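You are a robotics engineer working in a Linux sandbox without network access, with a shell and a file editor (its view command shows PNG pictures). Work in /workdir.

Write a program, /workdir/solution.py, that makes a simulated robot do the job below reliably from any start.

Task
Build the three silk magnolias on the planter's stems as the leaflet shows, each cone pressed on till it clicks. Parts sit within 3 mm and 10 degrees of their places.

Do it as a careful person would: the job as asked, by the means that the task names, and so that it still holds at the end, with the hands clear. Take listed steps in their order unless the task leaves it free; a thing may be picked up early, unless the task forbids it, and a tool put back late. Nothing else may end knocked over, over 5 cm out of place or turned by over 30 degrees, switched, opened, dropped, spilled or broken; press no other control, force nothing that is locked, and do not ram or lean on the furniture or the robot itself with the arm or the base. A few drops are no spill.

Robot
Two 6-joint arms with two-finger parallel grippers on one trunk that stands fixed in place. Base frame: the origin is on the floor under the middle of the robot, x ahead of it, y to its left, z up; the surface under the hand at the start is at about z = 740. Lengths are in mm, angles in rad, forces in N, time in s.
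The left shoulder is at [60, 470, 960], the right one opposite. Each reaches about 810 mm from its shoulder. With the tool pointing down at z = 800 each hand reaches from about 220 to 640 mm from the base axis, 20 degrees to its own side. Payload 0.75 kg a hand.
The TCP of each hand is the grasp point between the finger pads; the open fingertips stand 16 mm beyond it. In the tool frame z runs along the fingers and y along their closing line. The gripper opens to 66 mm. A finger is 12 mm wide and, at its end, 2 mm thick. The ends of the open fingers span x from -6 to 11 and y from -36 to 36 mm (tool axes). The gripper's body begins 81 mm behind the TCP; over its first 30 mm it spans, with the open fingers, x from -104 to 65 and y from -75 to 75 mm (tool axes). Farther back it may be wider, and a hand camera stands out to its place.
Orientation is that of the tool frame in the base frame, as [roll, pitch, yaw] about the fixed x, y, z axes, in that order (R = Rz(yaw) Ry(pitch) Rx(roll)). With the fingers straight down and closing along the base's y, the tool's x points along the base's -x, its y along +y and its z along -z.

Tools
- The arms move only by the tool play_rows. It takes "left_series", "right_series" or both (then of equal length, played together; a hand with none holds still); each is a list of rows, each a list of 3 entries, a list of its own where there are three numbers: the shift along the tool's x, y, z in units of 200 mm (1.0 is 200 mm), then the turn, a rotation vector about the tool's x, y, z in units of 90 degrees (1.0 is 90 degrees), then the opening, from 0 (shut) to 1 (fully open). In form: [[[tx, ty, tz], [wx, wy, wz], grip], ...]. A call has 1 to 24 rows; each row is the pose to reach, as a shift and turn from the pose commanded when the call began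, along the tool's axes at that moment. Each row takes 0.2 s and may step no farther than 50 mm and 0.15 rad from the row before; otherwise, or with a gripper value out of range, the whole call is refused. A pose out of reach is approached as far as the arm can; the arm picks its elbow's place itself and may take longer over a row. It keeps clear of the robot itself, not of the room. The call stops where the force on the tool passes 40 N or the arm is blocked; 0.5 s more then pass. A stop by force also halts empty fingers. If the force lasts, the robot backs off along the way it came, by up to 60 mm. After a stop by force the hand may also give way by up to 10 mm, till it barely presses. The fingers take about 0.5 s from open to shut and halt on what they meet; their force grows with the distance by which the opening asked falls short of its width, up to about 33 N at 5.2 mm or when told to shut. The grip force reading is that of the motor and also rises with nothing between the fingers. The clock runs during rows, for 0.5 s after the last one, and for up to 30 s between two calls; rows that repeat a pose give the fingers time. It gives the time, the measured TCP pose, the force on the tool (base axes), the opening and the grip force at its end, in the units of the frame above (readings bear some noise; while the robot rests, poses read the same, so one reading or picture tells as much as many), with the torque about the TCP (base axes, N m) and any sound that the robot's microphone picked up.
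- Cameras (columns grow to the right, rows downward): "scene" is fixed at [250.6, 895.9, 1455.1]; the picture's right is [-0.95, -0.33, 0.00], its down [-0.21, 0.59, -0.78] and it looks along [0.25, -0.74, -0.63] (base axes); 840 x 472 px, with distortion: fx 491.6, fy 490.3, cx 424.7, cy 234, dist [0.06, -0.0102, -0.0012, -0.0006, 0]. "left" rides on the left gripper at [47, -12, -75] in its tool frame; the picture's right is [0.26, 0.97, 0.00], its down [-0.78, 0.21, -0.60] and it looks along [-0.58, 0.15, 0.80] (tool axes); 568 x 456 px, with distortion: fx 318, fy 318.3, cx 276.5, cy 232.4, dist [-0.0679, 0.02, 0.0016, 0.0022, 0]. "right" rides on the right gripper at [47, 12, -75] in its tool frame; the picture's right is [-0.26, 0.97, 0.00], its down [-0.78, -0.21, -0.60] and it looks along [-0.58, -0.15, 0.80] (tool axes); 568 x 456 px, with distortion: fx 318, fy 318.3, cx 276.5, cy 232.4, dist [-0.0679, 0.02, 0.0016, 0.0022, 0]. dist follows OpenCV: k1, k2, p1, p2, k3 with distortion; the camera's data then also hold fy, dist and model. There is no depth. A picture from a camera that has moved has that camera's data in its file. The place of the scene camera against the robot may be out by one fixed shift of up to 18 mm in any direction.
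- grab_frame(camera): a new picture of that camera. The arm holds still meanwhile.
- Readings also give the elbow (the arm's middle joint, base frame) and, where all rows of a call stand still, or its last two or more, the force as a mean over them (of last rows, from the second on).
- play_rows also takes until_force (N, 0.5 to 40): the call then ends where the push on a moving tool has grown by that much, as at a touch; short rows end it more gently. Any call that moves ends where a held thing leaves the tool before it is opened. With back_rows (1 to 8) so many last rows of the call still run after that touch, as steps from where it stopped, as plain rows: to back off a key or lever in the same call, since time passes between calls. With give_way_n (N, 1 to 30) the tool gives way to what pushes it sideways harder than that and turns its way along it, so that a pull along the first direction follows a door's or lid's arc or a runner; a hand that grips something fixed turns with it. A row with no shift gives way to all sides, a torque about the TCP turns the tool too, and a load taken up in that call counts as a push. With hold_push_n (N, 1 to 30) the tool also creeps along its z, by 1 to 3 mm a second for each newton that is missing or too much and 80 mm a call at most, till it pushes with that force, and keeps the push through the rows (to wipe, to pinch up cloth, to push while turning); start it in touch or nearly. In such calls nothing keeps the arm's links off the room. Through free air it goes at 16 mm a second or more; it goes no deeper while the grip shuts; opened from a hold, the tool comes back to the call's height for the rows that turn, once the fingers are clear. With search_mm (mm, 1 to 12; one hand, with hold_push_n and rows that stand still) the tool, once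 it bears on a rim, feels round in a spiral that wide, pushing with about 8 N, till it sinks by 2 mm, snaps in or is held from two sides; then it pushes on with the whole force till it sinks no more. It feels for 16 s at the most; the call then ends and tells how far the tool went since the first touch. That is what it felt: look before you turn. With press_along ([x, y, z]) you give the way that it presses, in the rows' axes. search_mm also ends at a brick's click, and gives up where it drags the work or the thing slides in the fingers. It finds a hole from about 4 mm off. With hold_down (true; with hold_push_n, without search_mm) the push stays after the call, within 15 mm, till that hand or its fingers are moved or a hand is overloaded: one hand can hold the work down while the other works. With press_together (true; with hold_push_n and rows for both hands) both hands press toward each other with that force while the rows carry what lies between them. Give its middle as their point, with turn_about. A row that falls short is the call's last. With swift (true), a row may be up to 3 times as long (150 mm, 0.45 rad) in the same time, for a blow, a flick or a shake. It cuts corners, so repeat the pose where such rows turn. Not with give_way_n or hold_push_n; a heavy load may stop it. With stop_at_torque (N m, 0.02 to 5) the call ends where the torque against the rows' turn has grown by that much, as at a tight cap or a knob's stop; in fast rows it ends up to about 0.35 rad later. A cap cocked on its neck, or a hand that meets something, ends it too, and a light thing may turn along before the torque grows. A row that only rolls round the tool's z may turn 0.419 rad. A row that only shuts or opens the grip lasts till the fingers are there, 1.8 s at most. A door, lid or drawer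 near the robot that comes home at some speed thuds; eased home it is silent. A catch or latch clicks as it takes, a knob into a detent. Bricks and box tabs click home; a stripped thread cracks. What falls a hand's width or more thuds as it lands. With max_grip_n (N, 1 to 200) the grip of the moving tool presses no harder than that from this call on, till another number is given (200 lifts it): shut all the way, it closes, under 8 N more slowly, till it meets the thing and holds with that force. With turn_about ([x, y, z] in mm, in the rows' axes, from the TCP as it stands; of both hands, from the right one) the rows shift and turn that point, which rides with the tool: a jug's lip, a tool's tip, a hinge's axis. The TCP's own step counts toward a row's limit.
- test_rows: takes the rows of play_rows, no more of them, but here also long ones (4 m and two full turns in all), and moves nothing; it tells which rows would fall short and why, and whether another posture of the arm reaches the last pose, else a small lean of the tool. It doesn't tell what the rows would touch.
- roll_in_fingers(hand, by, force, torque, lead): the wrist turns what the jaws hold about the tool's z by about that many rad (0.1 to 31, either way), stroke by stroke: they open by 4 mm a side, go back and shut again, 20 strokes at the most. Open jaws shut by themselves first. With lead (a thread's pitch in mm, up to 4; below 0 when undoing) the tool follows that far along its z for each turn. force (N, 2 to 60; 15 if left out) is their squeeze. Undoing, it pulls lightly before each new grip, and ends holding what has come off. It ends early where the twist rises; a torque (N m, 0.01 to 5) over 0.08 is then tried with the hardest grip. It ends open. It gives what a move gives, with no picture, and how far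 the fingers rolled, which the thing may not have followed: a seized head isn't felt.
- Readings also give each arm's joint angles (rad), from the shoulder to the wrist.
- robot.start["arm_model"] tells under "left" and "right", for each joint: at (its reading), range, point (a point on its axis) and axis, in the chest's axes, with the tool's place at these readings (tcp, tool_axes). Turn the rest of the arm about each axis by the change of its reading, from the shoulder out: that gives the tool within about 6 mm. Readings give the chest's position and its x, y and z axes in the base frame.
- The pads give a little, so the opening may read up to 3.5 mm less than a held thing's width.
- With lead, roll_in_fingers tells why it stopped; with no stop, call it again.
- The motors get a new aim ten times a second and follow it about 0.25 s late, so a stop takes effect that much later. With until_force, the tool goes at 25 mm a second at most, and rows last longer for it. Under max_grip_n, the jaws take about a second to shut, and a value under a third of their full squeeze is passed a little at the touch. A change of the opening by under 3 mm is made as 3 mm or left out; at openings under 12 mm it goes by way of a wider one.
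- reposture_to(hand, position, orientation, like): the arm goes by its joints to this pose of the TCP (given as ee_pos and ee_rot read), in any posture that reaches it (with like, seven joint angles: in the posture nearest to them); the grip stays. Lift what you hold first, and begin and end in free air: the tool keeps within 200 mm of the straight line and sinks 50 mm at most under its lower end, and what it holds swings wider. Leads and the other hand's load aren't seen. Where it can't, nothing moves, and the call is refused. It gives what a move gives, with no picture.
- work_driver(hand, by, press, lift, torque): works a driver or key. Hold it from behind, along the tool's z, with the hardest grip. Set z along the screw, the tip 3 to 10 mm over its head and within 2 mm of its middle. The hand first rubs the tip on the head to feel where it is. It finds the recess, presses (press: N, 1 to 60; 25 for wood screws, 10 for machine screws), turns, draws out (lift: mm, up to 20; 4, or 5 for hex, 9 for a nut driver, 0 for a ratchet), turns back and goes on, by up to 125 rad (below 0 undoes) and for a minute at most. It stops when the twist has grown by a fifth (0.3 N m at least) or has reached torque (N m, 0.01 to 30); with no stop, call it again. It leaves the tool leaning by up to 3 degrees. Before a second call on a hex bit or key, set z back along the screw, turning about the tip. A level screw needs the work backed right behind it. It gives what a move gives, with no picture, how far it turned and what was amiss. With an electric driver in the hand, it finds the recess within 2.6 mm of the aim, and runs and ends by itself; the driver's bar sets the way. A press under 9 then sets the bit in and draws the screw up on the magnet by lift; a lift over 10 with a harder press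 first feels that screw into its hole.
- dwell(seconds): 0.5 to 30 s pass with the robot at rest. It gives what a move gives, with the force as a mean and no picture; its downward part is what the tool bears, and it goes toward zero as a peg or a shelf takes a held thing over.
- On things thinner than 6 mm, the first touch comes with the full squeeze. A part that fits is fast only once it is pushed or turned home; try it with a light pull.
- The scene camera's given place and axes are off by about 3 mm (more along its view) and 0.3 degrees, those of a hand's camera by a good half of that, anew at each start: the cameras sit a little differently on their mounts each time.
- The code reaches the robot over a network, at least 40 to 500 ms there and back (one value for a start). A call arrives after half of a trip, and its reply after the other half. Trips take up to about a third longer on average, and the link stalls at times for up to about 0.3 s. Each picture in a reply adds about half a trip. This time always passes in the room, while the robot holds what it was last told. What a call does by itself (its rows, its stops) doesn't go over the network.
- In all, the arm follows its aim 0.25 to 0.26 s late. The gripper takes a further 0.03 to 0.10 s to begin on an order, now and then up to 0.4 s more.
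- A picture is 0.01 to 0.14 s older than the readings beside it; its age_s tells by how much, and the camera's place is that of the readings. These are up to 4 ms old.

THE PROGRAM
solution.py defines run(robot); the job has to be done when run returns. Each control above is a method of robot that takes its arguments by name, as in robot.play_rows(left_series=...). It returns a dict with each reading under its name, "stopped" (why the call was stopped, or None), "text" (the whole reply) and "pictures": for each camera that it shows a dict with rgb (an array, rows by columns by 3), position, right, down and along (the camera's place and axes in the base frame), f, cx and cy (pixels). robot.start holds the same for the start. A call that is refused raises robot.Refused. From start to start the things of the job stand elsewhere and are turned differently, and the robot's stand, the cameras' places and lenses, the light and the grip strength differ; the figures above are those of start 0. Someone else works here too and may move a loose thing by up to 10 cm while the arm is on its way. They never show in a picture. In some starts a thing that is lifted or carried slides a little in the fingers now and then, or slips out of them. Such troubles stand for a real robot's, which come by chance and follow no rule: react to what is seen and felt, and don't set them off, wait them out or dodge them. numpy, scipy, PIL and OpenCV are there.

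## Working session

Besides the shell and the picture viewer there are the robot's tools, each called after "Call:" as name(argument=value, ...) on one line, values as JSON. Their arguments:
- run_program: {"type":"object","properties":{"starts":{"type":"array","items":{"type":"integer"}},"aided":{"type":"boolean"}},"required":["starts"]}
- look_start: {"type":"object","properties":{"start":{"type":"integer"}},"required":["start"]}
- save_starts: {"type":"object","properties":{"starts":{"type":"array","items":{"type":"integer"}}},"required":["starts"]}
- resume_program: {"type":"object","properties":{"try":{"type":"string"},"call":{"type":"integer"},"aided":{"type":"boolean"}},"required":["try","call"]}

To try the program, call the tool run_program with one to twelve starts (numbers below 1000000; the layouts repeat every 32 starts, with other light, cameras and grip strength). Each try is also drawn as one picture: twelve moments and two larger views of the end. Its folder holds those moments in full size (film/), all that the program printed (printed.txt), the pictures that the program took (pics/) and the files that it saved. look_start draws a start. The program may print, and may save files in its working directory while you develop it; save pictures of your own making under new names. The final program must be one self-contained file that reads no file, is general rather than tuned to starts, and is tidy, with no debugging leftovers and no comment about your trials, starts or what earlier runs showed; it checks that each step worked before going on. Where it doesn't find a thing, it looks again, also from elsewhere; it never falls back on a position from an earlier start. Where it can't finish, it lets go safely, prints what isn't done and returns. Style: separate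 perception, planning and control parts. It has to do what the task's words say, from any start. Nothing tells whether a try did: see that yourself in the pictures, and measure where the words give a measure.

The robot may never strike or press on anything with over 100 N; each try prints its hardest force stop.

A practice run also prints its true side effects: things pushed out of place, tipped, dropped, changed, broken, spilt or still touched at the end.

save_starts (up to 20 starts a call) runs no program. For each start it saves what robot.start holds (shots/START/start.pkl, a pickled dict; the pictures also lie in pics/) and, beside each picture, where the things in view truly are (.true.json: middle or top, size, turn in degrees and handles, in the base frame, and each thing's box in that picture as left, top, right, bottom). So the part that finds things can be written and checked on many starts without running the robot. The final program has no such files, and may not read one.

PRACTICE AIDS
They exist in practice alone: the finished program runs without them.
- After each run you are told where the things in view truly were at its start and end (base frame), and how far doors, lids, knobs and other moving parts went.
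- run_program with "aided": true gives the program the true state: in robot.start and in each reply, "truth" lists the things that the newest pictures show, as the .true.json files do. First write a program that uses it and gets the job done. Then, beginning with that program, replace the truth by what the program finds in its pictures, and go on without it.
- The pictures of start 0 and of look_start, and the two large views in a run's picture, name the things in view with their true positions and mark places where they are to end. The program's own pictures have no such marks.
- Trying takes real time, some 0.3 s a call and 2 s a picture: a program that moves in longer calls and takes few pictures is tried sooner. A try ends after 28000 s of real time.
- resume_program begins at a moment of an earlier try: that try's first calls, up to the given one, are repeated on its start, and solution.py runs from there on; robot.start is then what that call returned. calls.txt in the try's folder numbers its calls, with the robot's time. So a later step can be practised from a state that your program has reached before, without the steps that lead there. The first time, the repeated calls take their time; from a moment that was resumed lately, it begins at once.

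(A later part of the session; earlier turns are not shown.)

Call:
run_program(starts=[3,5,11,13,14,21,23,30], aided=true)

```text
start 3: the program ran to its end; ended at 1416 s after 819 calls; force stops 4, the hardest at 40 N; side effects: none; picture: runs/019_start3/film.png
truly, at the start (base frame, mm): stem planter middle [605.0, -78.0, 847.0], turned -106.0 degrees; leaf pair middle [571.0, 153.0, 746.0], turned -49.0 degrees; wide petal ring middle [458.0, 295.0, 751.0], turned 90.0 degrees; narrow petal ring middle [341.0, -261.0, 756.0], turned -84.0 degrees; stamen ring middle [396.0, -148.0, 745.0], turned -54.0 degrees; leaf pair middle [620.0, -292.0, 746.0], turned -168.0 degrees; wide petal ring middle [414.0, 160.0, 751.0], turned -76.0 degrees; narrow petal ring middle [552.0, -431.0, 756.0], turned 55.0 degrees; stamen ring middle [329.0, -85.0, 745.0], turned -88.0 degrees; leaf pair middle [760.0, -372.0, 746.0], turned 38.0 degrees; wide petal ring middle [596.0, 280.0, 751.0], turned 6.0 degrees; narrow petal ring middle [471.0, -307.0, 756.0], turned -19.0 degrees; stamen ring middle [396.0, 30.0, 745.0], turned 140.0 degrees; flower cone middle [449.0, -201.0, 748.0], turned -166.0 degrees; flower cone middle [424.0, -82.0, 748.0], turned -118.0 degrees; flower cone middle [489.0, -27.0, 748.0], turned 103.0 degrees
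truly, at the end (base frame, mm): stem planter middle [589.0, -69.0, 847.0], turned -98.0 degrees; leaf pair middle [605.0, 53.0, 861.0], turned -98.0 degrees; wide petal ring middle [570.0, -192.0, 878.0], turned -157.0 degrees; narrow petal ring middle [571.0, -191.0, 895.0], turned 149.0 degrees; stamen ring middle [589.0, -69.0, 941.0], turned 75.0 degrees; leaf pair middle [572.0, -192.0, 861.0], turned -93.0 degrees; wide petal ring middle [589.0, -71.0, 923.0], turned -97.0 degrees; narrow petal ring middle [588.0, -68.0, 940.0], turned 142.0 degrees; stamen ring middle [606.0, 54.0, 896.0], turned -72.0 degrees; leaf pair middle [589.0, -69.0, 906.0], turned 83.0 degrees; wide petal ring middle [605.0, 52.0, 878.0], turned -98.0 degrees; narrow petal ring middle [606.0, 54.0, 895.0], turned 30.0 degrees; stamen ring middle [572.0, -192.0, 896.0], turned 121.0 degrees; flower cone middle [606.0, 53.0, 914.0], turned 140.0 degrees; flower cone middle [572.0, -192.0, 914.0], turned -97.0 degrees; flower cone middle [589.0, -69.0, 959.0], turned 73.0 degrees
52 the left arm was stopped: stopped in row 3 (left hand): the force on the tool passed its limit at 40 N (the readings are from after the stop); the commanded pose is now the measured one
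55 the left arm was stopped: out of reach
57 the left arm was stopped: out of reach
59 the left arm was stopped: out of reach
87 the left arm was stopped: stopped in row 3 (left hand): the force on the tool passed its limit at 40 N (the readings are from after the stop); the commanded pose is now the measured one
90 the left arm was stopped: out of reach
92 the left arm was stopped: out of reach
94 the left arm was stopped: out of reach
120 the left arm was stopped: stopped in row 3 (left hand): the force on the tool passed its limit at 40 N (the readings are from after the stop); the commanded pose is now the measured one
123 the left arm was stopped: out of reach
125 the left arm was stopped: out of reach
127 the left arm was stopped: out of reach
274 the pink wide petal ring isn't where it was
577 the right arm was stopped: stopped in row 1 (right hand): the force on the tool passed its limit at 40 N (the readings are from after the stop); the commanded pose is now the measured one
660 the cone didn't click
673 the cone or its neighbours lie otherwise than planned
706 the cone didn't click
741 the cone didn't click

start 5: the program ran to its end; ended at 1112 s after 658 calls; force stops 0; side effects: none; picture: runs/019_start5/film.png
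truly, at the start (base frame, mm): stem planter middle [520.0, 71.0, 847.0], turned -1.0 degrees; leaf pair middle [634.0, 276.0, 746.0], turned -113.0 degrees; wide petal ring middle [315.0, 432.0, 751.0], turned -146.0 degrees; narrow petal ring middle [319.0, -288.0, 756.0], turned -147.0 degrees; stamen ring middle [567.0, 178.0, 745.0], turned 83.0 degrees; leaf pair middle [597.0, -226.0, 746.0], turned 83.0 degrees; wide petal ring middle [350.0, 275.0, 751.0], turned -88.0 degrees; narrow petal ring middle [478.0, -218.0, 756.0], turned -95.0 degrees; stamen ring middle [545.0, 282.0, 745.0], turned 4.0 degrees; leaf pair middle [489.0, -311.0, 746.0], turned 161.0 degrees; wide petal ring middle [490.0, 424.0, 751.0], turned -101.0 degrees; narrow petal ring middle [354.0, -173.0, 756.0], turned -169.0 degrees; stamen ring middle [471.0, -18.0, 745.0], turned -51.0 degrees; flower cone middle [530.0, -10.0, 748.0], turned 156.0 degrees; flower cone middle [318.0, -79.0, 748.0], turned 107.0 degrees; flower cone middle [483.0, 189.0, 748.0], turned -39.0 degrees
truly, at the end (base frame, mm): stem planter middle [486.0, 96.0, 847.0], turned 16.0 degrees; leaf pair middle [605.0, 131.0, 861.0], turned -164.0 degrees; wide petal ring middle [369.0, 62.0, 878.0], turned 14.0 degrees; narrow petal ring middle [605.0, 131.0, 895.0], turned -163.0 degrees; stamen ring middle [367.0, 62.0, 896.0], turned 127.0 degrees; leaf pair middle [487.0, 97.0, 906.0], turned -163.0 degrees; wide petal ring middle [487.0, 98.0, 923.0], turned 76.0 degrees; narrow petal ring middle [487.0, 96.0, 940.0], turned -97.0 degrees; stamen ring middle [605.0, 131.0, 896.0], turned 43.0 degrees; leaf pair middle [367.0, 62.0, 861.0], turned 18.0 degrees; wide petal ring middle [606.0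, 133.0, 878.0], turned 77.0 degrees; narrow petal ring middle [369.0, 62.0, 895.0], turned 3.0 degrees; stamen ring middle [487.0, 96.0, 941.0], turned -32.0 degrees; flower cone middle [605.0, 131.0, 914.0], turned 129.0 degrees; flower cone middle [367.0, 61.0, 914.0], turned 165.0 degrees; flower cone middle [486.0, 96.0, 959.0], turned 100.0 degrees

start 11: the program ran to its end; ended at 935 s after 556 calls; force stops 0; side effects: none; picture: runs/019_start11/film.png
truly, at the start (base frame, mm): stem planter middle [531.0, 17.0, 847.0], turned -91.0 degrees; leaf pair middle [524.0, 237.0, 746.0], turned -3.0 degrees; wide petal ring middle [402.0, 335.0, 751.0], turned -85.0 degrees; narrow petal ring middle [335.0, -323.0, 756.0], turned -122.0 degrees; stamen ring middle [635.0, 160.0, 745.0], turned -112.0 degrees; leaf pair middle [610.0, -251.0, 746.0], turned 3.0 degrees; wide petal ring middle [333.0, 198.0, 751.0], turned 79.0 degrees; narrow petal ring middle [481.0, -363.0, 756.0], turned -158.0 degrees; stamen ring middle [425.0, 190.0, 745.0], turned -25.0 degrees; leaf pair middle [621.0, -364.0, 746.0], turned -116.0 degrees; wide petal ring middle [665.0, 338.0, 751.0], turned -73.0 degrees; narrow petal ring middle [375.0, -49.0, 756.0], turned -83.0 degrees; stamen ring middle [453.0, 128.0, 745.0], turned 72.0 degrees; flower cone middle [627.0, -34.0, 748.0], turned 0.0 degrees; flower cone middle [452.0, -213.0, 748.0], turned 155.0 degrees; flower cone middle [391.0, -130.0, 748.0], turned 157.0 degrees
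truly, at the end (base frame, mm): stem planter middle [496.0, 10.0, 847.0], turned -106.0 degrees; leaf pair middle [529.0, 129.0, 861.0], turned 73.0 degrees; wide petal ring middle [530.0, 131.0, 878.0], turned 73.0 degrees; narrow petal ring middle [462.0, -108.0, 895.0], turned 72.0 degrees; stamen ring middle [529.0, 129.0, 896.0], turned -115.0 degrees; leaf pair middle [462.0, -110.0, 861.0], turned 71.0 degrees; wide petal ring middle [495.0, 8.0, 923.0], turned -106.0 degrees; narrow petal ring middle [496.0, 11.0, 940.0], turned 75.0 degrees; stamen ring middle [461.0, -109.0, 896.0], turned -117.0 degrees; leaf pair middle [496.0, 10.0, 906.0], turned -106.0 degrees; wide petal ring middle [463.0, -110.0, 878.0], turned -50.0 degrees; narrow petal ring middle [529.0, 128.0, 895.0], turned -105.0 degrees; stamen ring middle [496.0, 10.0, 941.0], turned 5.0 degrees; flower cone middle [462.0, -109.0, 914.0], turned -33.0 degrees; flower cone middle [529.0, 129.0, 914.0], turned 102.0 degrees; flower cone middle [496.0, 10.0, 959.0], turned -179.0 degrees
312 the narrow petal ring isn't where it was

start 13: the program ran to its end; ended at 1036 s after 539 calls; force stops 0; side effects: none; picture: runs/019_start13/film.png
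truly, at the start (base frame, mm): stem planter middle [550.0, 125.0, 847.0], turned -93.0 degrees; leaf pair middle [681.0, 291.0, 746.0], turned -37.0 degrees; wide petal ring middle [461.0, 478.0, 751.0], turned -101.0 degrees; narrow petal ring middle [434.0, -226.0, 756.0], turned -55.0 degrees; stamen ring middle [348.0, 460.0, 745.0], turned 64.0 degrees; leaf pair middle [537.0, -105.0, 746.0], turned 23.0 degrees; wide petal ring middle [371.0, 328.0, 751.0], turned -99.0 degrees; narrow petal ring middle [557.0, -200.0, 756.0], turned -180.0 degrees; stamen ring middle [404.0, 98.0, 745.0], turned -88.0 degrees; leaf pair middle [711.0, -271.0, 746.0], turned -140.0 degrees; wide petal ring middle [634.0, 466.0, 751.0], turned -180.0 degrees; narrow petal ring middle [367.0, -37.0, 756.0], turned 49.0 degrees; stamen ring middle [425.0, 211.0, 745.0], turned -57.0 degrees; flower cone middle [669.0, 119.0, 748.0], turned -101.0 degrees; flower cone middle [665.0, 193.0, 748.0], turned 142.0 degrees; flower cone middle [449.0, 41.0, 748.0], turned -66.0 degrees
truly, at the end (base frame, mm): stem planter middle [511.0, 129.0, 847.0], turned -77.0 degrees; leaf pair middle [483.0, 250.0, 861.0], turned -78.0 degrees; wide petal ring middle [484.0, 251.0, 878.0], turned 44.0 degrees; narrow petal ring middle [540.0, 10.0, 895.0], turned 110.0 degrees; stamen ring middle [483.0, 250.0, 896.0], turned -161.0 degrees; leaf pair middle [540.0, 9.0, 861.0], turned 107.0 degrees; wide petal ring middle [512.0, 127.0, 923.0], turned -76.0 degrees; narrow petal ring middle [511.0, 128.0, 940.0], turned -137.0 degrees; stamen ring middle [540.0, 9.0, 896.0], turned -94.0 degrees; leaf pair middle [512.0, 129.0, 906.0], turned -76.0 degrees; wide petal ring middle [539.0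, 8.0, 878.0], turned -132.0 degrees; narrow petal ring middle [484.0, 250.0, 895.0], turned 44.0 degrees; stamen ring middle [511.0, 129.0, 941.0], turned 148.0 degrees; flower cone middle [511.0, 129.0, 959.0], turned -173.0 degrees; flower cone middle [483.0, 250.0, 914.0], turned 81.0 degrees; flower cone middle [540.0, 9.0, 914.0], turned -140.0 degrees

start 14: the program ran to its end; ended at 1070 s after 584 calls; force stops 7, the hardest at 40 N; side effects: mg leaves is still touched; picture: runs/019_start14/film.png
truly, at the start (base frame, mm): stem planter middle [513.0, -22.0, 847.0], turned -5.0 degrees; leaf pair middle [552.0, 298.0, 746.0], turned 20.0 degrees; wide petal ring middle [393.0, 436.0, 751.0], turned -100.0 degrees; narrow petal ring middle [305.0, -248.0, 756.0], turned 40.0 degrees; stamen ring middle [595.0, 213.0, 745.0], turned 92.0 degrees; leaf pair middle [433.0, -133.0, 746.0], turned 167.0 degrees; wide petal ring middle [373.0, 253.0, 751.0], turned 100.0 degrees; narrow petal ring middle [439.0, -255.0, 756.0], turned 15.0 degrees; stamen ring middle [357.0, 89.0, 745.0], turned -28.0 degrees; leaf pair middle [625.0, -236.0, 746.0], turned -56.0 degrees; wide petal ring middle [630.0, 432.0, 751.0], turned -148.0 degrees; narrow petal ring middle [296.0, -73.0, 756.0], turned -2.0 degrees; stamen ring middle [586.0, 84.0, 745.0], turned -172.0 degrees; flower cone middle [287.0, 132.0, 748.0], turned 49.0 degrees; flower cone middle [643.0, 213.0, 748.0], turned 179.0 degrees; flower cone middle [494.0, 92.0, 748.0], turned -101.0 degrees
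truly, at the end (base frame, mm): stem planter middle [512.0, -26.0, 847.0], turned -16.0 degrees; leaf pair middle [515.0, -31.0, 977.0], turned -20.0 degrees; wide petal ring middle [393.0, 436.0, 751.0], turned -100.0 degrees; narrow petal ring middle [305.0, -248.0, 756.0], turned 40.0 degrees; stamen ring middle [595.0, 213.0, 745.0], turned 92.0 degrees; leaf pair middle [631.0, -60.0, 861.0], turned 164.0 degrees; wide petal ring middle [373.0, 253.0, 751.0], turned 100.0 degrees; narrow petal ring middle [439.0, -255.0, 756.0], turned 15.0 degrees; stamen ring middle [357.0, 89.0, 745.0], turned -28.0 degrees; leaf pair middle [393.0, 7.0, 861.0], turned -17.0 degrees; wide petal ring middle [630.0, 432.0, 751.0], turned -148.0 degrees; narrow petal ring middle [296.0, -73.0, 756.0], turned -2.0 degrees; stamen ring middle [586.0, 84.0, 745.0], turned -172.0 degrees; flower cone middle [287.0, 132.0, 748.0], turned 49.0 degrees; flower cone middle [643.0, 213.0, 748.0], turned 179.0 degrees; leaflet middle [809.0, 104.0, 873.0], turned -83.0 degrees
64 the right arm was stopped: stopped in row 3 (right hand): the force on the tool passed its limit at 40 N (the readings are from after the stop); the commanded pose is now the measured one
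194 the right arm was stopped: stopped in row 2 (right hand): the force on the tool passed its limit at 40 N (the readings are from after the stop); the commanded pose is now the measured one
222 the right arm was stopped: stopped in row 3 (right hand): the force on the tool passed its limit at 40 N (the readings are from after the stop); the commanded pose is now the measured one
280 the leaf pair or its neighbours lie otherwise than planned
332 the leaf pair doesn't sit well in the fingers
339 the leaf pair isn't where it was
522 a pin doesn't show through the hole
565 the left arm was stopped: stopped in row 2 (left hand): the force on the tool passed its limit at 40 N (the readings are from after the stop); the commanded pose is now the measured one
567 the left arm refused a move: it found no way there; nothing moved
568 the left arm refused a move: it found no way there; nothing moved
569 the left arm refused a move: it found no way there; nothing moved
570 the left arm refused a move: it found no way there; nothing moved
571 the left arm refused a move: it found no way there; nothing moved
572 the left arm refused a move: it found no way there; nothing moved
573 the left arm refused a move: it found no way there; nothing moved
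574 the left arm refused a move: it found no way there; nothing moved
575 the left arm refused a move: it found no way there; nothing moved
576 the left arm refused a move: it found no way there; nothing moved
577 the left arm refused a move: it found no way there; nothing moved
578 the left arm refused a move: it found no way there; nothing moved
579 the left arm refused a move: it found no way there; nothing moved
580 the left arm refused a move: it found no way there; nothing moved
581 the left arm refused a move: it found no way there; nothing moved
582 the left arm refused a move: it found no way there; nothing moved
583 the left arm refused a move: it found no way there; nothing moved
584 the left arm refused a move: it found no way there; nothing moved
584 Not done: stem 1 still lacks: wide petal ring, narrow petal ring, stamen ring, cone
584 Not done: stem 3 still lacks: wide petal ring, narrow petal ring, stamen ring, cone
584 Not done: stem 2 still lacks: leaf pair, pink wide petal ring, pink narrow petal ring, stamen ring, cone

start 21: the program ran to its end; ended at 1230 s after 737 calls; force stops 26, the hardest at 44 N; side effects: mg heart is still touched; picture: runs/019_start21/film.png
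truly, at the start (base frame, mm): stem planter middle [536.0, 74.0, 847.0], turned -93.0 degrees; leaf pair middle [606.0, 299.0, 746.0], turned -40.0 degrees; wide petal ring middle [398.0, 428.0, 751.0], turned -98.0 degrees; narrow petal ring middle [325.0, -276.0, 756.0], turned -95.0 degrees; stamen ring middle [335.0, 57.0, 745.0], turned 82.0 degrees; leaf pair middle [645.0, 43.0, 746.0], turned -102.0 degrees; wide petal ring middle [370.0, 230.0, 751.0], turned -132.0 degrees; narrow petal ring middle [568.0, -261.0, 756.0], turned 93.0 degrees; stamen ring middle [288.0, -129.0, 745.0], turned 64.0 degrees; leaf pair middle [410.0, -261.0, 746.0], turned -90.0 degrees; wide petal ring middle [545.0, 435.0, 751.0], turned -95.0 degrees; narrow petal ring middle [371.0, -128.0, 756.0], turned 154.0 degrees; stamen ring middle [317.0, 110.0, 745.0], turned -97.0 degrees; flower cone middle [405.0, -2.0, 748.0], turned -38.0 degrees; flower cone middle [713.0, -190.0, 748.0], turned 5.0 degrees; flower cone middle [544.0, -109.0, 748.0], turned -36.0 degrees
truly, at the end (base frame, mm): stem planter middle [460.0, 118.0, 847.0], turned -81.0 degrees; leaf pair middle [439.0, 240.0, 861.0], turned -81.0 degrees; wide petal ring middle [441.0, 241.0, 878.0], turned 39.0 degrees; narrow petal ring middle [479.0, -5.0, 895.0], turned 162.0 degrees; stamen ring middle [460.0, 117.0, 941.0], turned 10.0 degrees; leaf pair middle [460.0, 118.0, 906.0], turned -82.0 degrees; wide petal ring middle [458.0, 116.0, 923.0], turned -140.0 degrees; narrow petal ring middle [461.0, 118.0, 940.0], turned 30.0 degrees; stamen ring middle [480.0, -5.0, 896.0], turned -84.0 degrees; leaf pair middle [480.0, -5.0, 861.0], turned 101.0 degrees; wide petal ring middle [482.0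, -5.0, 878.0], turned -18.0 degrees; narrow petal ring middle [439.0, 241.0, 895.0], turned 103.0 degrees; stamen ring middle [440.0, 240.0, 896.0], turned 128.0 degrees; flower cone middle [337.0, -22.0, 747.0], turned 44.0 degrees; flower cone middle [713.0, -190.0, 748.0], turned 5.0 degrees; flower cone middle [452.0, -201.0, 755.0], turned 74.0 degrees
 readings are from after the stop); the commanded pose is now the measured one
679 the right arm was stopped: stopped in row 6 (right hand): the force on the tool passed its limit at 40 N (the readings are from after the stop); the commanded pose is now the measured one
684 the right arm was stopped: stopped in row 6 (right hand): the force on the tool passed its limit at 40 N (the readings are from after the stop); the commanded pose is now the measured one
689 the right arm was stopped: stopped in row 6 (right hand): the force on the tool passed its limit at 40 N (the readings are from after the stop); the commanded pose is now the measured one
695 the right arm was stopped: stopped in row 6 (right hand): the force on the tool passed its limit at 40 N (the readings are from after the stop); the commanded pose is now the measured one
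700 the right arm was stopped: stopped in row 5 (right hand): the force on the tool passed its limit at 40 N (the readings are from after the stop); the commanded pose is now the measured one
705 the right arm was stopped: stopped in row 6 (right hand): the force on the tool passed its limit at 40 N (the readings are from after the stop); the commanded pose is now the measured one
711 the right arm was stopped: stopped in row 4 (right hand): the force on the tool passed its limit at 40 N (the readings are from after the stop); the commanded pose is now the measured one
716 the right arm was stopped: stopped in row 6 (right hand): the force on the tool passed its limit at 40 N (the readings are from after the stop); the commanded pose is now the measured one
722 the right arm was stopped: stopped in row 2 (right hand): the force on the tool passed its limit at 40 N (the readings are from after the stop); the commanded pose is now the measured one
727 the right arm was stopped: stopped in row 6 (right hand): the force on the tool passed its limit at 40 N (the readings are from after the stop); the commanded pose is now the measured one
732 the right arm was stopped: stopped in row 6 (right hand): the force on the tool passed its limit at 40 N (the readings are from after the stop); the commanded pose is now the measured one
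737 the right arm was stopped: stopped in row 6 (right hand): the force on the tool passed its limit at 40 N (the readings are from after the stop); the commanded pose is now the measured one
737 Not done: stem 1 still lacks: cone
737 Not done: stem 3 still lacks: cone
737 Not done: stem 2 still lacks: cone

start 23: the program ran to its end; ended at 697 s after 329 calls; force stops 0; side effects: none; picture: runs/019_start23/film.png
truly, at the start (base frame, mm): stem planter middle [572.0, 5.0, 847.0], turned -62.0 degrees; leaf pair middle [574.0, 203.0, 746.0], turned 179.0 degrees; wide petal ring middle [344.0, 333.0, 751.0], turned -85.0 degrees; narrow petal ring middle [370.0, -275.0, 756.0], turned 46.0 degrees; stamen ring middle [401.0, 10.0, 745.0], turned -15.0 degrees; leaf pair middle [506.0, -217.0, 746.0], turned 116.0 degrees; wide petal ring middle [352.0, 131.0, 751.0], turned -64.0 degrees; narrow petal ring middle [500.0, -371.0, 756.0], turned -75.0 degrees; stamen ring middle [277.0, -293.0, 745.0], turned -55.0 degrees; leaf pair middle [730.0, -330.0, 746.0], turned 122.0 degrees; wide petal ring middle [602.0, 315.0, 751.0], turned -88.0 degrees; narrow petal ring middle [373.0, -111.0, 756.0], turned -84.0 degrees; stamen ring middle [294.0, -147.0, 745.0], turned -18.0 degrees; flower cone middle [349.0, -44.0, 748.0], turned 178.0 degrees; flower cone middle [349.0, -363.0, 748.0], turned -50.0 degrees; flower cone middle [344.0, -184.0, 748.0], turned -25.0 degrees
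truly, at the end (base frame, mm): stem planter middle [557.0, 34.0, 847.0], turned -62.0 degrees; leaf pair middle [499.0, 143.0, 861.0], turned -64.0 degrees; wide petal ring middle [500.0, 144.0, 878.0], turned 56.0 degrees; narrow petal ring middle [615.0, -77.0, 895.0], turned -124.0 degrees; stamen ring middle [499.0, 143.0, 896.0], turned 8.0 degrees; leaf pair middle [616.0, -76.0, 861.0], turned 120.0 degrees; wide petal ring middle [352.0, 131.0, 751.0], turned -64.0 degrees; narrow petal ring middle [500.0, -371.0, 756.0], turned -75.0 degrees; stamen ring middle [616.0, -76.0, 896.0], turned 143.0 degrees; leaf pair middle [790.0, -376.0, 746.0], turned 117.0 degrees; wide petal ring middle [614.0, -75.0, 878.0], turned 177.0 degrees; narrow petal ring middle [500.0, 142.0, 895.0], turned -69.0 degrees; stamen ring middle [294.0, -147.0, 745.0], turned -18.0 degrees; flower cone middle [499.0, 143.0, 914.0], turned -146.0 degrees; flower cone middle [349.0, -363.0, 748.0], turned -50.0 degrees; flower cone middle [616.0, -76.0, 914.0], turned -167.0 degrees
92 the leaf pair isn't where it was
329 Not done: stem 2 still lacks: leaf pair, pink wide petal ring, pink narrow petal ring, stamen ring, cone

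start 30: the program ran to its end; ended at 1548 s after 844 calls; force stops 0; side effects: none; picture: runs/019_start30/film.png
truly, at the start (base frame, mm): stem planter middle [569.0, 0.0, 847.0], turned 96.0 degrees; leaf pair middle [602.0, 302.0, 746.0], turned 66.0 degrees; wide petal ring middle [377.0, 436.0, 751.0], turned -90.0 degrees; narrow petal ring middle [313.0, -273.0, 756.0], turned 11.0 degrees; stamen ring middle [351.0, 129.0, 745.0], turned 140.0 degrees; leaf pair middle [436.0, -17.0, 746.0], turned 128.0 degrees; wide petal ring middle [363.0, 239.0, 751.0], turned -67.0 degrees; narrow petal ring middle [467.0, -273.0, 756.0], turned -124.0 degrees; stamen ring middle [551.0, 181.0, 745.0], turned 158.0 degrees; leaf pair middle [601.0, -238.0, 746.0], turned 7.0 degrees; wide petal ring middle [529.0, 452.0, 751.0], turned -91.0 degrees; narrow petal ring middle [342.0, -161.0, 756.0], turned -165.0 degrees; stamen ring middle [323.0, -8.0, 745.0], turned -132.0 degrees; flower cone middle [275.0, -20.0, 748.0], turned -12.0 degrees; flower cone middle [453.0, -175.0, 748.0], turned -135.0 degrees; flower cone middle [485.0, 194.0, 748.0], turned -94.0 degrees
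truly, at the end (base frame, mm): stem planter middle [554.0, 10.0, 847.0], turned 103.0 degrees; leaf pair middle [554.0, 10.0, 906.0], turned 105.0 degrees; wide petal ring middle [526.0, 132.0, 866.0], turned 44.0 degrees; narrow petal ring middle [525.0, 131.0, 883.0], turned 163.0 degrees; stamen ring middle [554.0, 10.0, 941.0], turned 33.0 degrees; leaf pair middle [445.0, 101.0, 746.0], turned 62.0 degrees; wide petal ring middle [555.0, 11.0, 923.0], turned 46.0 degrees; narrow petal ring middle [554.0, 9.0, 940.0], turned -84.0 degrees; stamen ring middle [526.0, 132.0, 884.0], turned 98.0 degrees; leaf pair middle [582.0, -111.0, 861.0], turned -76.0 degrees; wide petal ring middle [581.0, -109.0, 878.0], turned 101.0 degrees; narrow petal ring middle [583.0, -110.0, 895.0], turned 44.0 degrees; stamen ring middle [582.0, -110.0, 896.0], turned 140.0 degrees; flower cone middle [581.0, -111.0, 914.0], turned -111.0 degrees; flower cone middle [554.0, 10.0, 959.0], turned -169.0 degrees; flower cone middle [526.0, 131.0, 914.0], turned 100.0 degrees
127 the left arm was stopped: stopped in row 9 (left hand): the held thing left the tool; the commanded pose is now the measured one
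129 the left arm was stopped: out of reach
538 a pin doesn't show in its stamen ring
552 a pin doesn't show in its stamen ring
566 a pin doesn't show in its stamen ring
593 a pin doesn't show in its stamen ring
607 a pin doesn't show in its stamen ring
621 a pin doesn't show in its stamen ring
648 a pin doesn't show in its stamen ring
674 a pin doesn't show in its stamen ring
702 a pin doesn't show in its stamen ring
729 a pin doesn't show in its stamen ring
```

```bash
cd /workdir && wc -l src/*.py && ls runs | tail -20
```

```text
    15 src/00_head.py
   132 src/10_kinematics.py
   305 src/20_camera.py
   372 src/30_parts.py
   127 src/32_planter.py
    53 src/35_calibrate.py
   140 src/40_scene.py
    86 src/50_room.py
   260 src/52_moves.py
   183 src/54_strategy.py
    52 src/56_lookouts.py
   248 src/60_arm.py
   335 src/62_hand.py
   169 src/70_job.py
  2477 total
017_start1
017_start11
017_start13
017_start2
017_start21
017_start26
017_start6
017_start7
018_start0
018_start11
018_start13
018_start21
019_start11
019_start13
019_start14
019_start21
019_start23
019_start3
019_start30
019_start5
```

```bash
cd /workdir && cat src/62_hand.py
```

```text
# =============================================================================
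# Control: what a hand does with the parts
# =============================================================================

class PinLost(Trouble):
    """A pin isn't where it was measured."""


class Surprise(Trouble):
    """Things lie otherwise than a move was planned for, which is no fault of that move."""


class Hand:
    """The steps of the work, for one arm; each checks its outcome and raises Trouble if that is amiss."""

    PIN_GAP = 3.0                   # between a held part and the pin while they are lined up
    TURN_TOLERANCE = deg(4)
    PRESSES = range(8, 33, 4)       # N, on a cone

    def __init__(self, arm, scene, chains):
        self.arm, self.scene, self.chains = arm, scene, chains
        self.move = self.hold = None
        self.glance = None          # the last picture of the held part, and that part's pose in it
        self.clear_height = 0.0     # to which the tool must rise straight up before it goes elsewhere
        self.pin_errors = {}        # by stem: how far this arm has found the pin from where it was expected

    @property
    def held(self):
        return self.hold.part_at(*self.arm.pose)

    @property
    def planner(self):
        return Planner(self.scene, self.chains())

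    def tip(self, stem):
        return self.scene.planter.tip(stem) + self.pin_errors.get(stem, 0.0)

    def carry_out(self, move):
        self.move = move
        if move.stem is not None and move.part.kind is CONE:
            self.sight_pin(move)
        self.take(move)
        if move.stem is None:
            self.lay(move)
        elif move.part.kind is CONE:
            self.press_on(move)
        else:
            self.thread(move)

    # ---- moving about

    def approach(self, position, axes, narrowest):
        """Brings the empty hand to a pose, with the fingers as wide open as there is room for."""
        goal, room = self.arm.posture(position, axes), Room(self.scene)
        roomy = [width for width in (50.0, 38.0) if room.clearance(self.arm.mount.chain, goal[None], width)[0] > 4]
        self.arm.travel(room, goal, max([narrowest, *roomy]))

    def withdraw(self):
        """Lifts the hand straight out from among the things."""
        position, axes = self.arm.pose
        if position[2] < self.clear_height - 5:
            try:
                self.arm.slide(np.r_[position[:2], self.clear_height], axes)
            except OutOfReach:
                self.arm.sink(position[2] - self.clear_height)
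        self.clear_height = 0.0

    def close_on(self, position, axes, opening):
        """Lowers the hand from where it hovers to a pose, and shuts the fingers."""
        self.clear_height = self.arm.pose[0][2]
        self.arm.slide(position + UP * 14, axes, opening=opening, free=True)
        self.arm.slide(position, axes, step=5)
        self.arm.trim(PAD, position + axes @ PAD, 1.2, 1.2, 3)
        self.arm.grip(0.0)

    def park(self):
        self.withdraw()
        goal = lookout(self.arm.side, *REST)
        if abs(self.arm.q - goal).max() > 0.15:
            self.arm.travel(Room(self.scene), goal, FULL_OPENING)

    # ---- on the table

    def take(self, move):
        arm, part = self.arm, move.part
        opening = opening_for(part.kind, move.crosswise)
        position, axes = grasp_pose(part, move.azimuth, move.tilt)
        self.approach(position + UP * HOVER, axes, opening)
        self.confirm(move)
        self.close_on(*grasp_pose(part, move.azimuth, move.tilt), opening)
        if not self.grips():
            arm.grip(opening)
            raise Trouble(f"the fingers missed the {part}")
        self.scene.loose.remove(part)
        self.hold = Hold.of(part, *arm.pose).centred(not move.crosswise)
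        self.withdraw()
        self.inspect()

    def confirm(self, move):
        """Measures a part afresh from just over it, and checks that the move still suits it."""
        part, view = move.part, self.arm.look()
        found = refind(view, part)
        if found is None:
            self.scene.forget(part)
            raise Trouble(f"the {part} isn't where it was")
        shift, twist, known = found.middle - part.middle, wrap(found.yaw - part.yaw), len(self.scene.loose)
        part.origin, part.axes = found.origin, found.axes
        self.scene.forget_gone(view, but=part)
        if (np.linalg.norm(shift) > 5 or abs(twist) > deg(15) or len(self.scene.loose) < known
                or not self.planner.can_take(move)):
            raise Surprise(f"the {part} or its neighbours lie otherwise than planned")

    def grips(self):
        """Whether the fingers are as far apart as the part is wide."""
        kind = self.move.part.kind
        return kind.width - 4.5 < self.arm.width < (kind.hub if self.move.crosswise else kind.width) + 2.5

    def inspect(self):
        """Measures how the part sits in the fingers."""
        part = self.hold.part
        if not self.grips():
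            raise Trouble(f"the {part} has slipped")
        if self.move.crosswise:
            return
        view = self.arm.look()
        hold = fit_hold(view, self.hold)
        if hold is None:
            raise Trouble(f"the {part} doesn't sit well in the fingers")
        twist, match = find_turn([view], hold.part_at(*view.hand)) if part.kind.lobes else (0.0, 0.0)
        self.hold = replace(hold, axes=hold.axes @ rot_z(twist * (match > 0.3)))
        self.glance = view, self.hold.part_at(*view.hand)

    def carry(self, origin, axes):
        """Brings the held part through the air to a pose."""
        goal = self.arm.posture(*self.hold.hand_pose(origin, axes))
        self.arm.travel(Room(self.scene), goal, load=self.hold.balls())

    def lay(self, move):
        """Lays the held part on the table; the hand is turned as planned, however the part sits in it."""
        arm, part = self.arm, self.hold.part
        axes = grasp_pose(move.goal, settled(part.kind, move.azimuth), move.tilt)[1] @ self.hold.axes
        origin = move.goal.middle - axes[:, 2] * part.kind.hub / 2
        self.carry(origin + UP * HOVER, axes)
        self.clear_height = arm.pose[0][2]
        arm.slide(*self.hold.hand_pose(origin + UP * 10, axes), free=True)
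        self.lower(origin, axes)
        laid = Part.lying(part.kind, part.pink, self.held.middle, self.held.yaw)
        self.scene.loose.append(replace(laid, relays=part.relays + 1, mishaps=part.mishaps))
        self.release()
        self.withdraw()

    def lower(self, origin, axes):
        """Lowers the held part till it rests at its place; returns how far above that it stays."""
        for beyond in (1.0, 2.0, 2.0):
            self.arm.slide(*self.hold.hand_pose(origin - UP * beyond, axes), step=5, insist=True)
            if self.held.origin[2] < origin[2] + 1:
                break
        return self.held.origin[2] - origin[2]

    def release(self):
        kind, self.hold = self.hold.part.kind, None
        self.arm.grip(opening_for(kind, self.move.crosswise))

    # ---- on the stems

    def sight_pin(self, move):
        """Measures a pin with the empty hand, from where the cone will be held over it."""
        hold = Hold.of(move.part, *grasp_pose(move.part, move.azimuth, move.tilt))
        self.approach(*hold.hand_pose(self.tip(move.stem) + UP * PIN_HOVER, move.goal.axes), 38.0)
        tip = find_pin_over_stamens(self.arm.look(), self.tip(move.stem))
        if tip is None:
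            raise PinLost("a pin doesn't show in its stamen ring")
        self.pin_errors[move.stem] = tip - self.scene.planter.tip(move.stem)

    def line_up(self, point, target, axes):
        """Brings a point (in tool axes) onto a target, while the held part has the given axes."""
        tool = axes @ self.hold.axes.T
        if np.linalg.norm(target - tool @ point - self.arm.pose[0]) > 4:
            self.arm.slide(target - tool @ point, tool, step=5)
        self.arm.trim(point, target, 0.8, 1.5, 5)

    def aim(self, stem, axes):
        """Measures a pin through the held part's hole, seeking round for it; tells whether it was seen."""
        middle = (self.hold.origin + self.hold.top) / 2
        sight = middle - self.arm.mount.place
        beyond = middle - sight / (sight @ self.hold.axes[:, 2]) * (self.hold.part.kind.hub / 2 + self.PIN_GAP)
        offsets, sightings = [np.zeros(3), *circle(6) * 3.5], 0
        while offsets and sightings < 3:
            self.line_up(beyond, self.tip(stem) + offsets.pop(0), axes)
            view = self.arm.look()
            centre = view.camera.at_height(view.camera.project(self.held.middle), self.tip(stem)[2])
            seen = find_pin_through_hole(view, centre)
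            if seen is not None:
                self.pin_errors[stem] = seen - self.scene.planter.tip(stem)
                offsets, sightings = [np.zeros(3)] * int(np.linalg.norm(seen - centre) > 1.2), sightings + 1
        return sightings > 0

    def hover(self, stem, axes):
        """Brings the held part over a pin, turned so that the hand has room to lower it; returns its axes."""
        for attempt in range(4):
            turned = self.planner.turn_on_stem(self.move, self.hold, axes)
            if turned is None:
                break
            if attempt and np.allclose(turned, axes):
                return axes
            axes = turned
            self.carry(self.tip(stem) + UP * PIN_HOVER, axes)
            self.clear_height = self.arm.pose[0][2]
            self.inspect()
        raise Trouble(f"the {self.hold.part} sits too far askew in the fingers")

    def enter(self, stem, axes):
        """Sets the held part's hole over the pin's tip, feeling round a little if it won't go on."""
        for offset in (*np.zeros((2, 3)), *circle(5) * 1.5):
            if self.hold.part.kind is not CONE and not self.aim(stem, axes) and not self.scene.planter.confirmed:
                raise PinLost("a pin doesn't show through the hole")
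            self.line_up(self.hold.origin, self.tip(stem) + offset + UP * self.PIN_GAP, axes)
            if self.sink_on(self.tip(stem)[2]):
                return
            self.arm.slide(*self.hold.hand_pose(self.tip(stem) + UP * 7, axes), step=5)
            self.inspect()
            if self.planner.turn_on_stem(self.move, self.hold, axes) is None:
                raise Trouble(f"the {self.hold.part} sits too far askew in the fingers")
        raise PinLost(f"the {self.hold.part} won't go onto the pin")

    def sink_on(self, height):
        """Bears lightly on a pin's tip at this height; tells whether the held part goes over it."""
        self.arm.sink(self.held.origin[2] - height + 1, 6.0)
        for needed in (-np.inf, 2.0, 3.0):
            if not needed < height - self.held.origin[2] < 4.5:
                break
            self.arm.sink(0.0, 4.0)
        return height - self.held.origin[2] >= 4.5

    def thread(self, move):
        stem, axes = move.stem, self.hover(move.stem, move.goal.axes)
        self.enter(stem, axes)
        goal = replace(move.goal, origin=np.r_[self.tip(stem)[:2], move.goal.origin[2]], axes=axes)
        try:
            if self.lower(goal.origin, axes) > 4.5:
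                raise Trouble(f"the {goal} sticks on the pin")
        except Stopped:
            if self.grips():    # else it has slid down the pin by itself
                raise
        self.scene.planter.add_layer(stem)
        if goal.kind.lobes:
            self.leave_straight(goal)
        else:
            self.release()
            self.withdraw()

    def leave_straight(self, goal):
        """Lets go of leaves or petals on their pin, and turns them back if they spin as it does."""
        arm = self.arm
        for tries_left in (3, 2, 1, 0):
            placed = replace(goal, axes=rot_z(self.held.yaw))
            glances = [self.glance, (arm.look(), self.held)] if goal.kind is NARROW else []
            self.release()
            self.withdraw()
            view = arm.look()
            error = wrap(find_yaw_on_pin([*glances, (view, placed)]) - goal.yaw, 2 * np.pi / goal.kind.lobes)
            if abs(error) < self.TURN_TOLERANCE or not tries_left:
                return
            self.glance = view, replace(goal, axes=rot_z(goal.yaw + error))
            self.grip_again(self.glance[1], error)
            arm.slide(*self.hold.hand_pose(goal.origin + UP * 3, goal.axes), step=4)
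            self.lower(goal.origin, goal.axes)

    def grip_again(self, placed, error):
        """Takes a part on its pin, from a side that leaves the hand room to turn it back by `error`."""
        arm, move = self.arm, self.move

        def grasp(swing):
            return grasp_pose(placed, move.azimuth - error + swing, move.tilt)

        def ease(swing):
            q = arm.mount.chain.inverse(*grasp(np.array([swing, swing - error])))
            gap = Room(self.scene, without_stem=move.stem).clearance(arm.mount.chain, q, arm.width)
            return min(joint_margin(q).min() / 0.02, gap.min(), 8.0) - 5 * abs(swing)

        position, axes = grasp(max((0.0, error / 2, error), key=ease))
        arm.slide(np.r_[position[:2], arm.pose[0][2]], axes, step=8)
        self.close_on(position, axes, arm.opening)
        self.hold = Hold.of(placed, *arm.pose)

    def press_on(self, move):
        """Sets the cone on the pin and presses ever harder till it clicks."""
        arm = self.arm
        self.enter(move.stem, self.hover(move.stem, move.goal.axes))
        arm.heard = ""
        try:
            for force in self.PRESSES:
                arm.push(-UP * force)
                if "snap" in arm.heard or np.linalg.norm(self.held.origin - move.goal.origin) > 7.5:
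                    break
            arm.push(np.zeros(3))
        except Stopped:
            pass
        if "snap" not in arm.heard:
            raise Trouble("the cone didn't click")
        self.scene.planter.add_layer(move.stem)
        self.release()
        self.withdraw()

    # ---- the planter

    def shift(self, shift):
        """Lifts an end of the planter just off the table by its pin, draws it along and sets it down."""
        arm, position = self.arm, shift.grip_point - shift.axes @ PAD
        self.approach(position + UP * Shift.HOVER, shift.axes, Shift.OPENING)
        self.close_on(position, shift.axes, Shift.OPENING)
        position, axes = arm.pose
        try:
            if not 3 < arm.width < 8:
                raise PinLost("the fingers missed the planter's pin")
            arm.push(UP * 3.5)
            arm.slide(position + UP * 6, axes, step=3)
            for force in (5.5, 7.5, 9.5, 11.5):
                if arm.pose[0][2] < position[2] + 4:
                    arm.push(UP * force)
            end = aim = position + shift.way + UP * 6
            for _ in range(3):
                arm.slide(aim, axes, step=4)
                short = end - arm.pose[0]
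                if np.linalg.norm(short) < 8:
                    break
                aim = aim + short / max(np.linalg.norm(short) / 12, 1)
            arm.slide(np.r_[arm.pose[0][:2], position[2]], axes, step=3)
            arm.push(np.zeros(3))
        finally:
            self.scene.planter.pose = replace(shift, way=(arm.pose[0] - position) * [1, 1, 0]).poses[-1]
            arm.grip(Shift.OPENING)
        self.withdraw()
```

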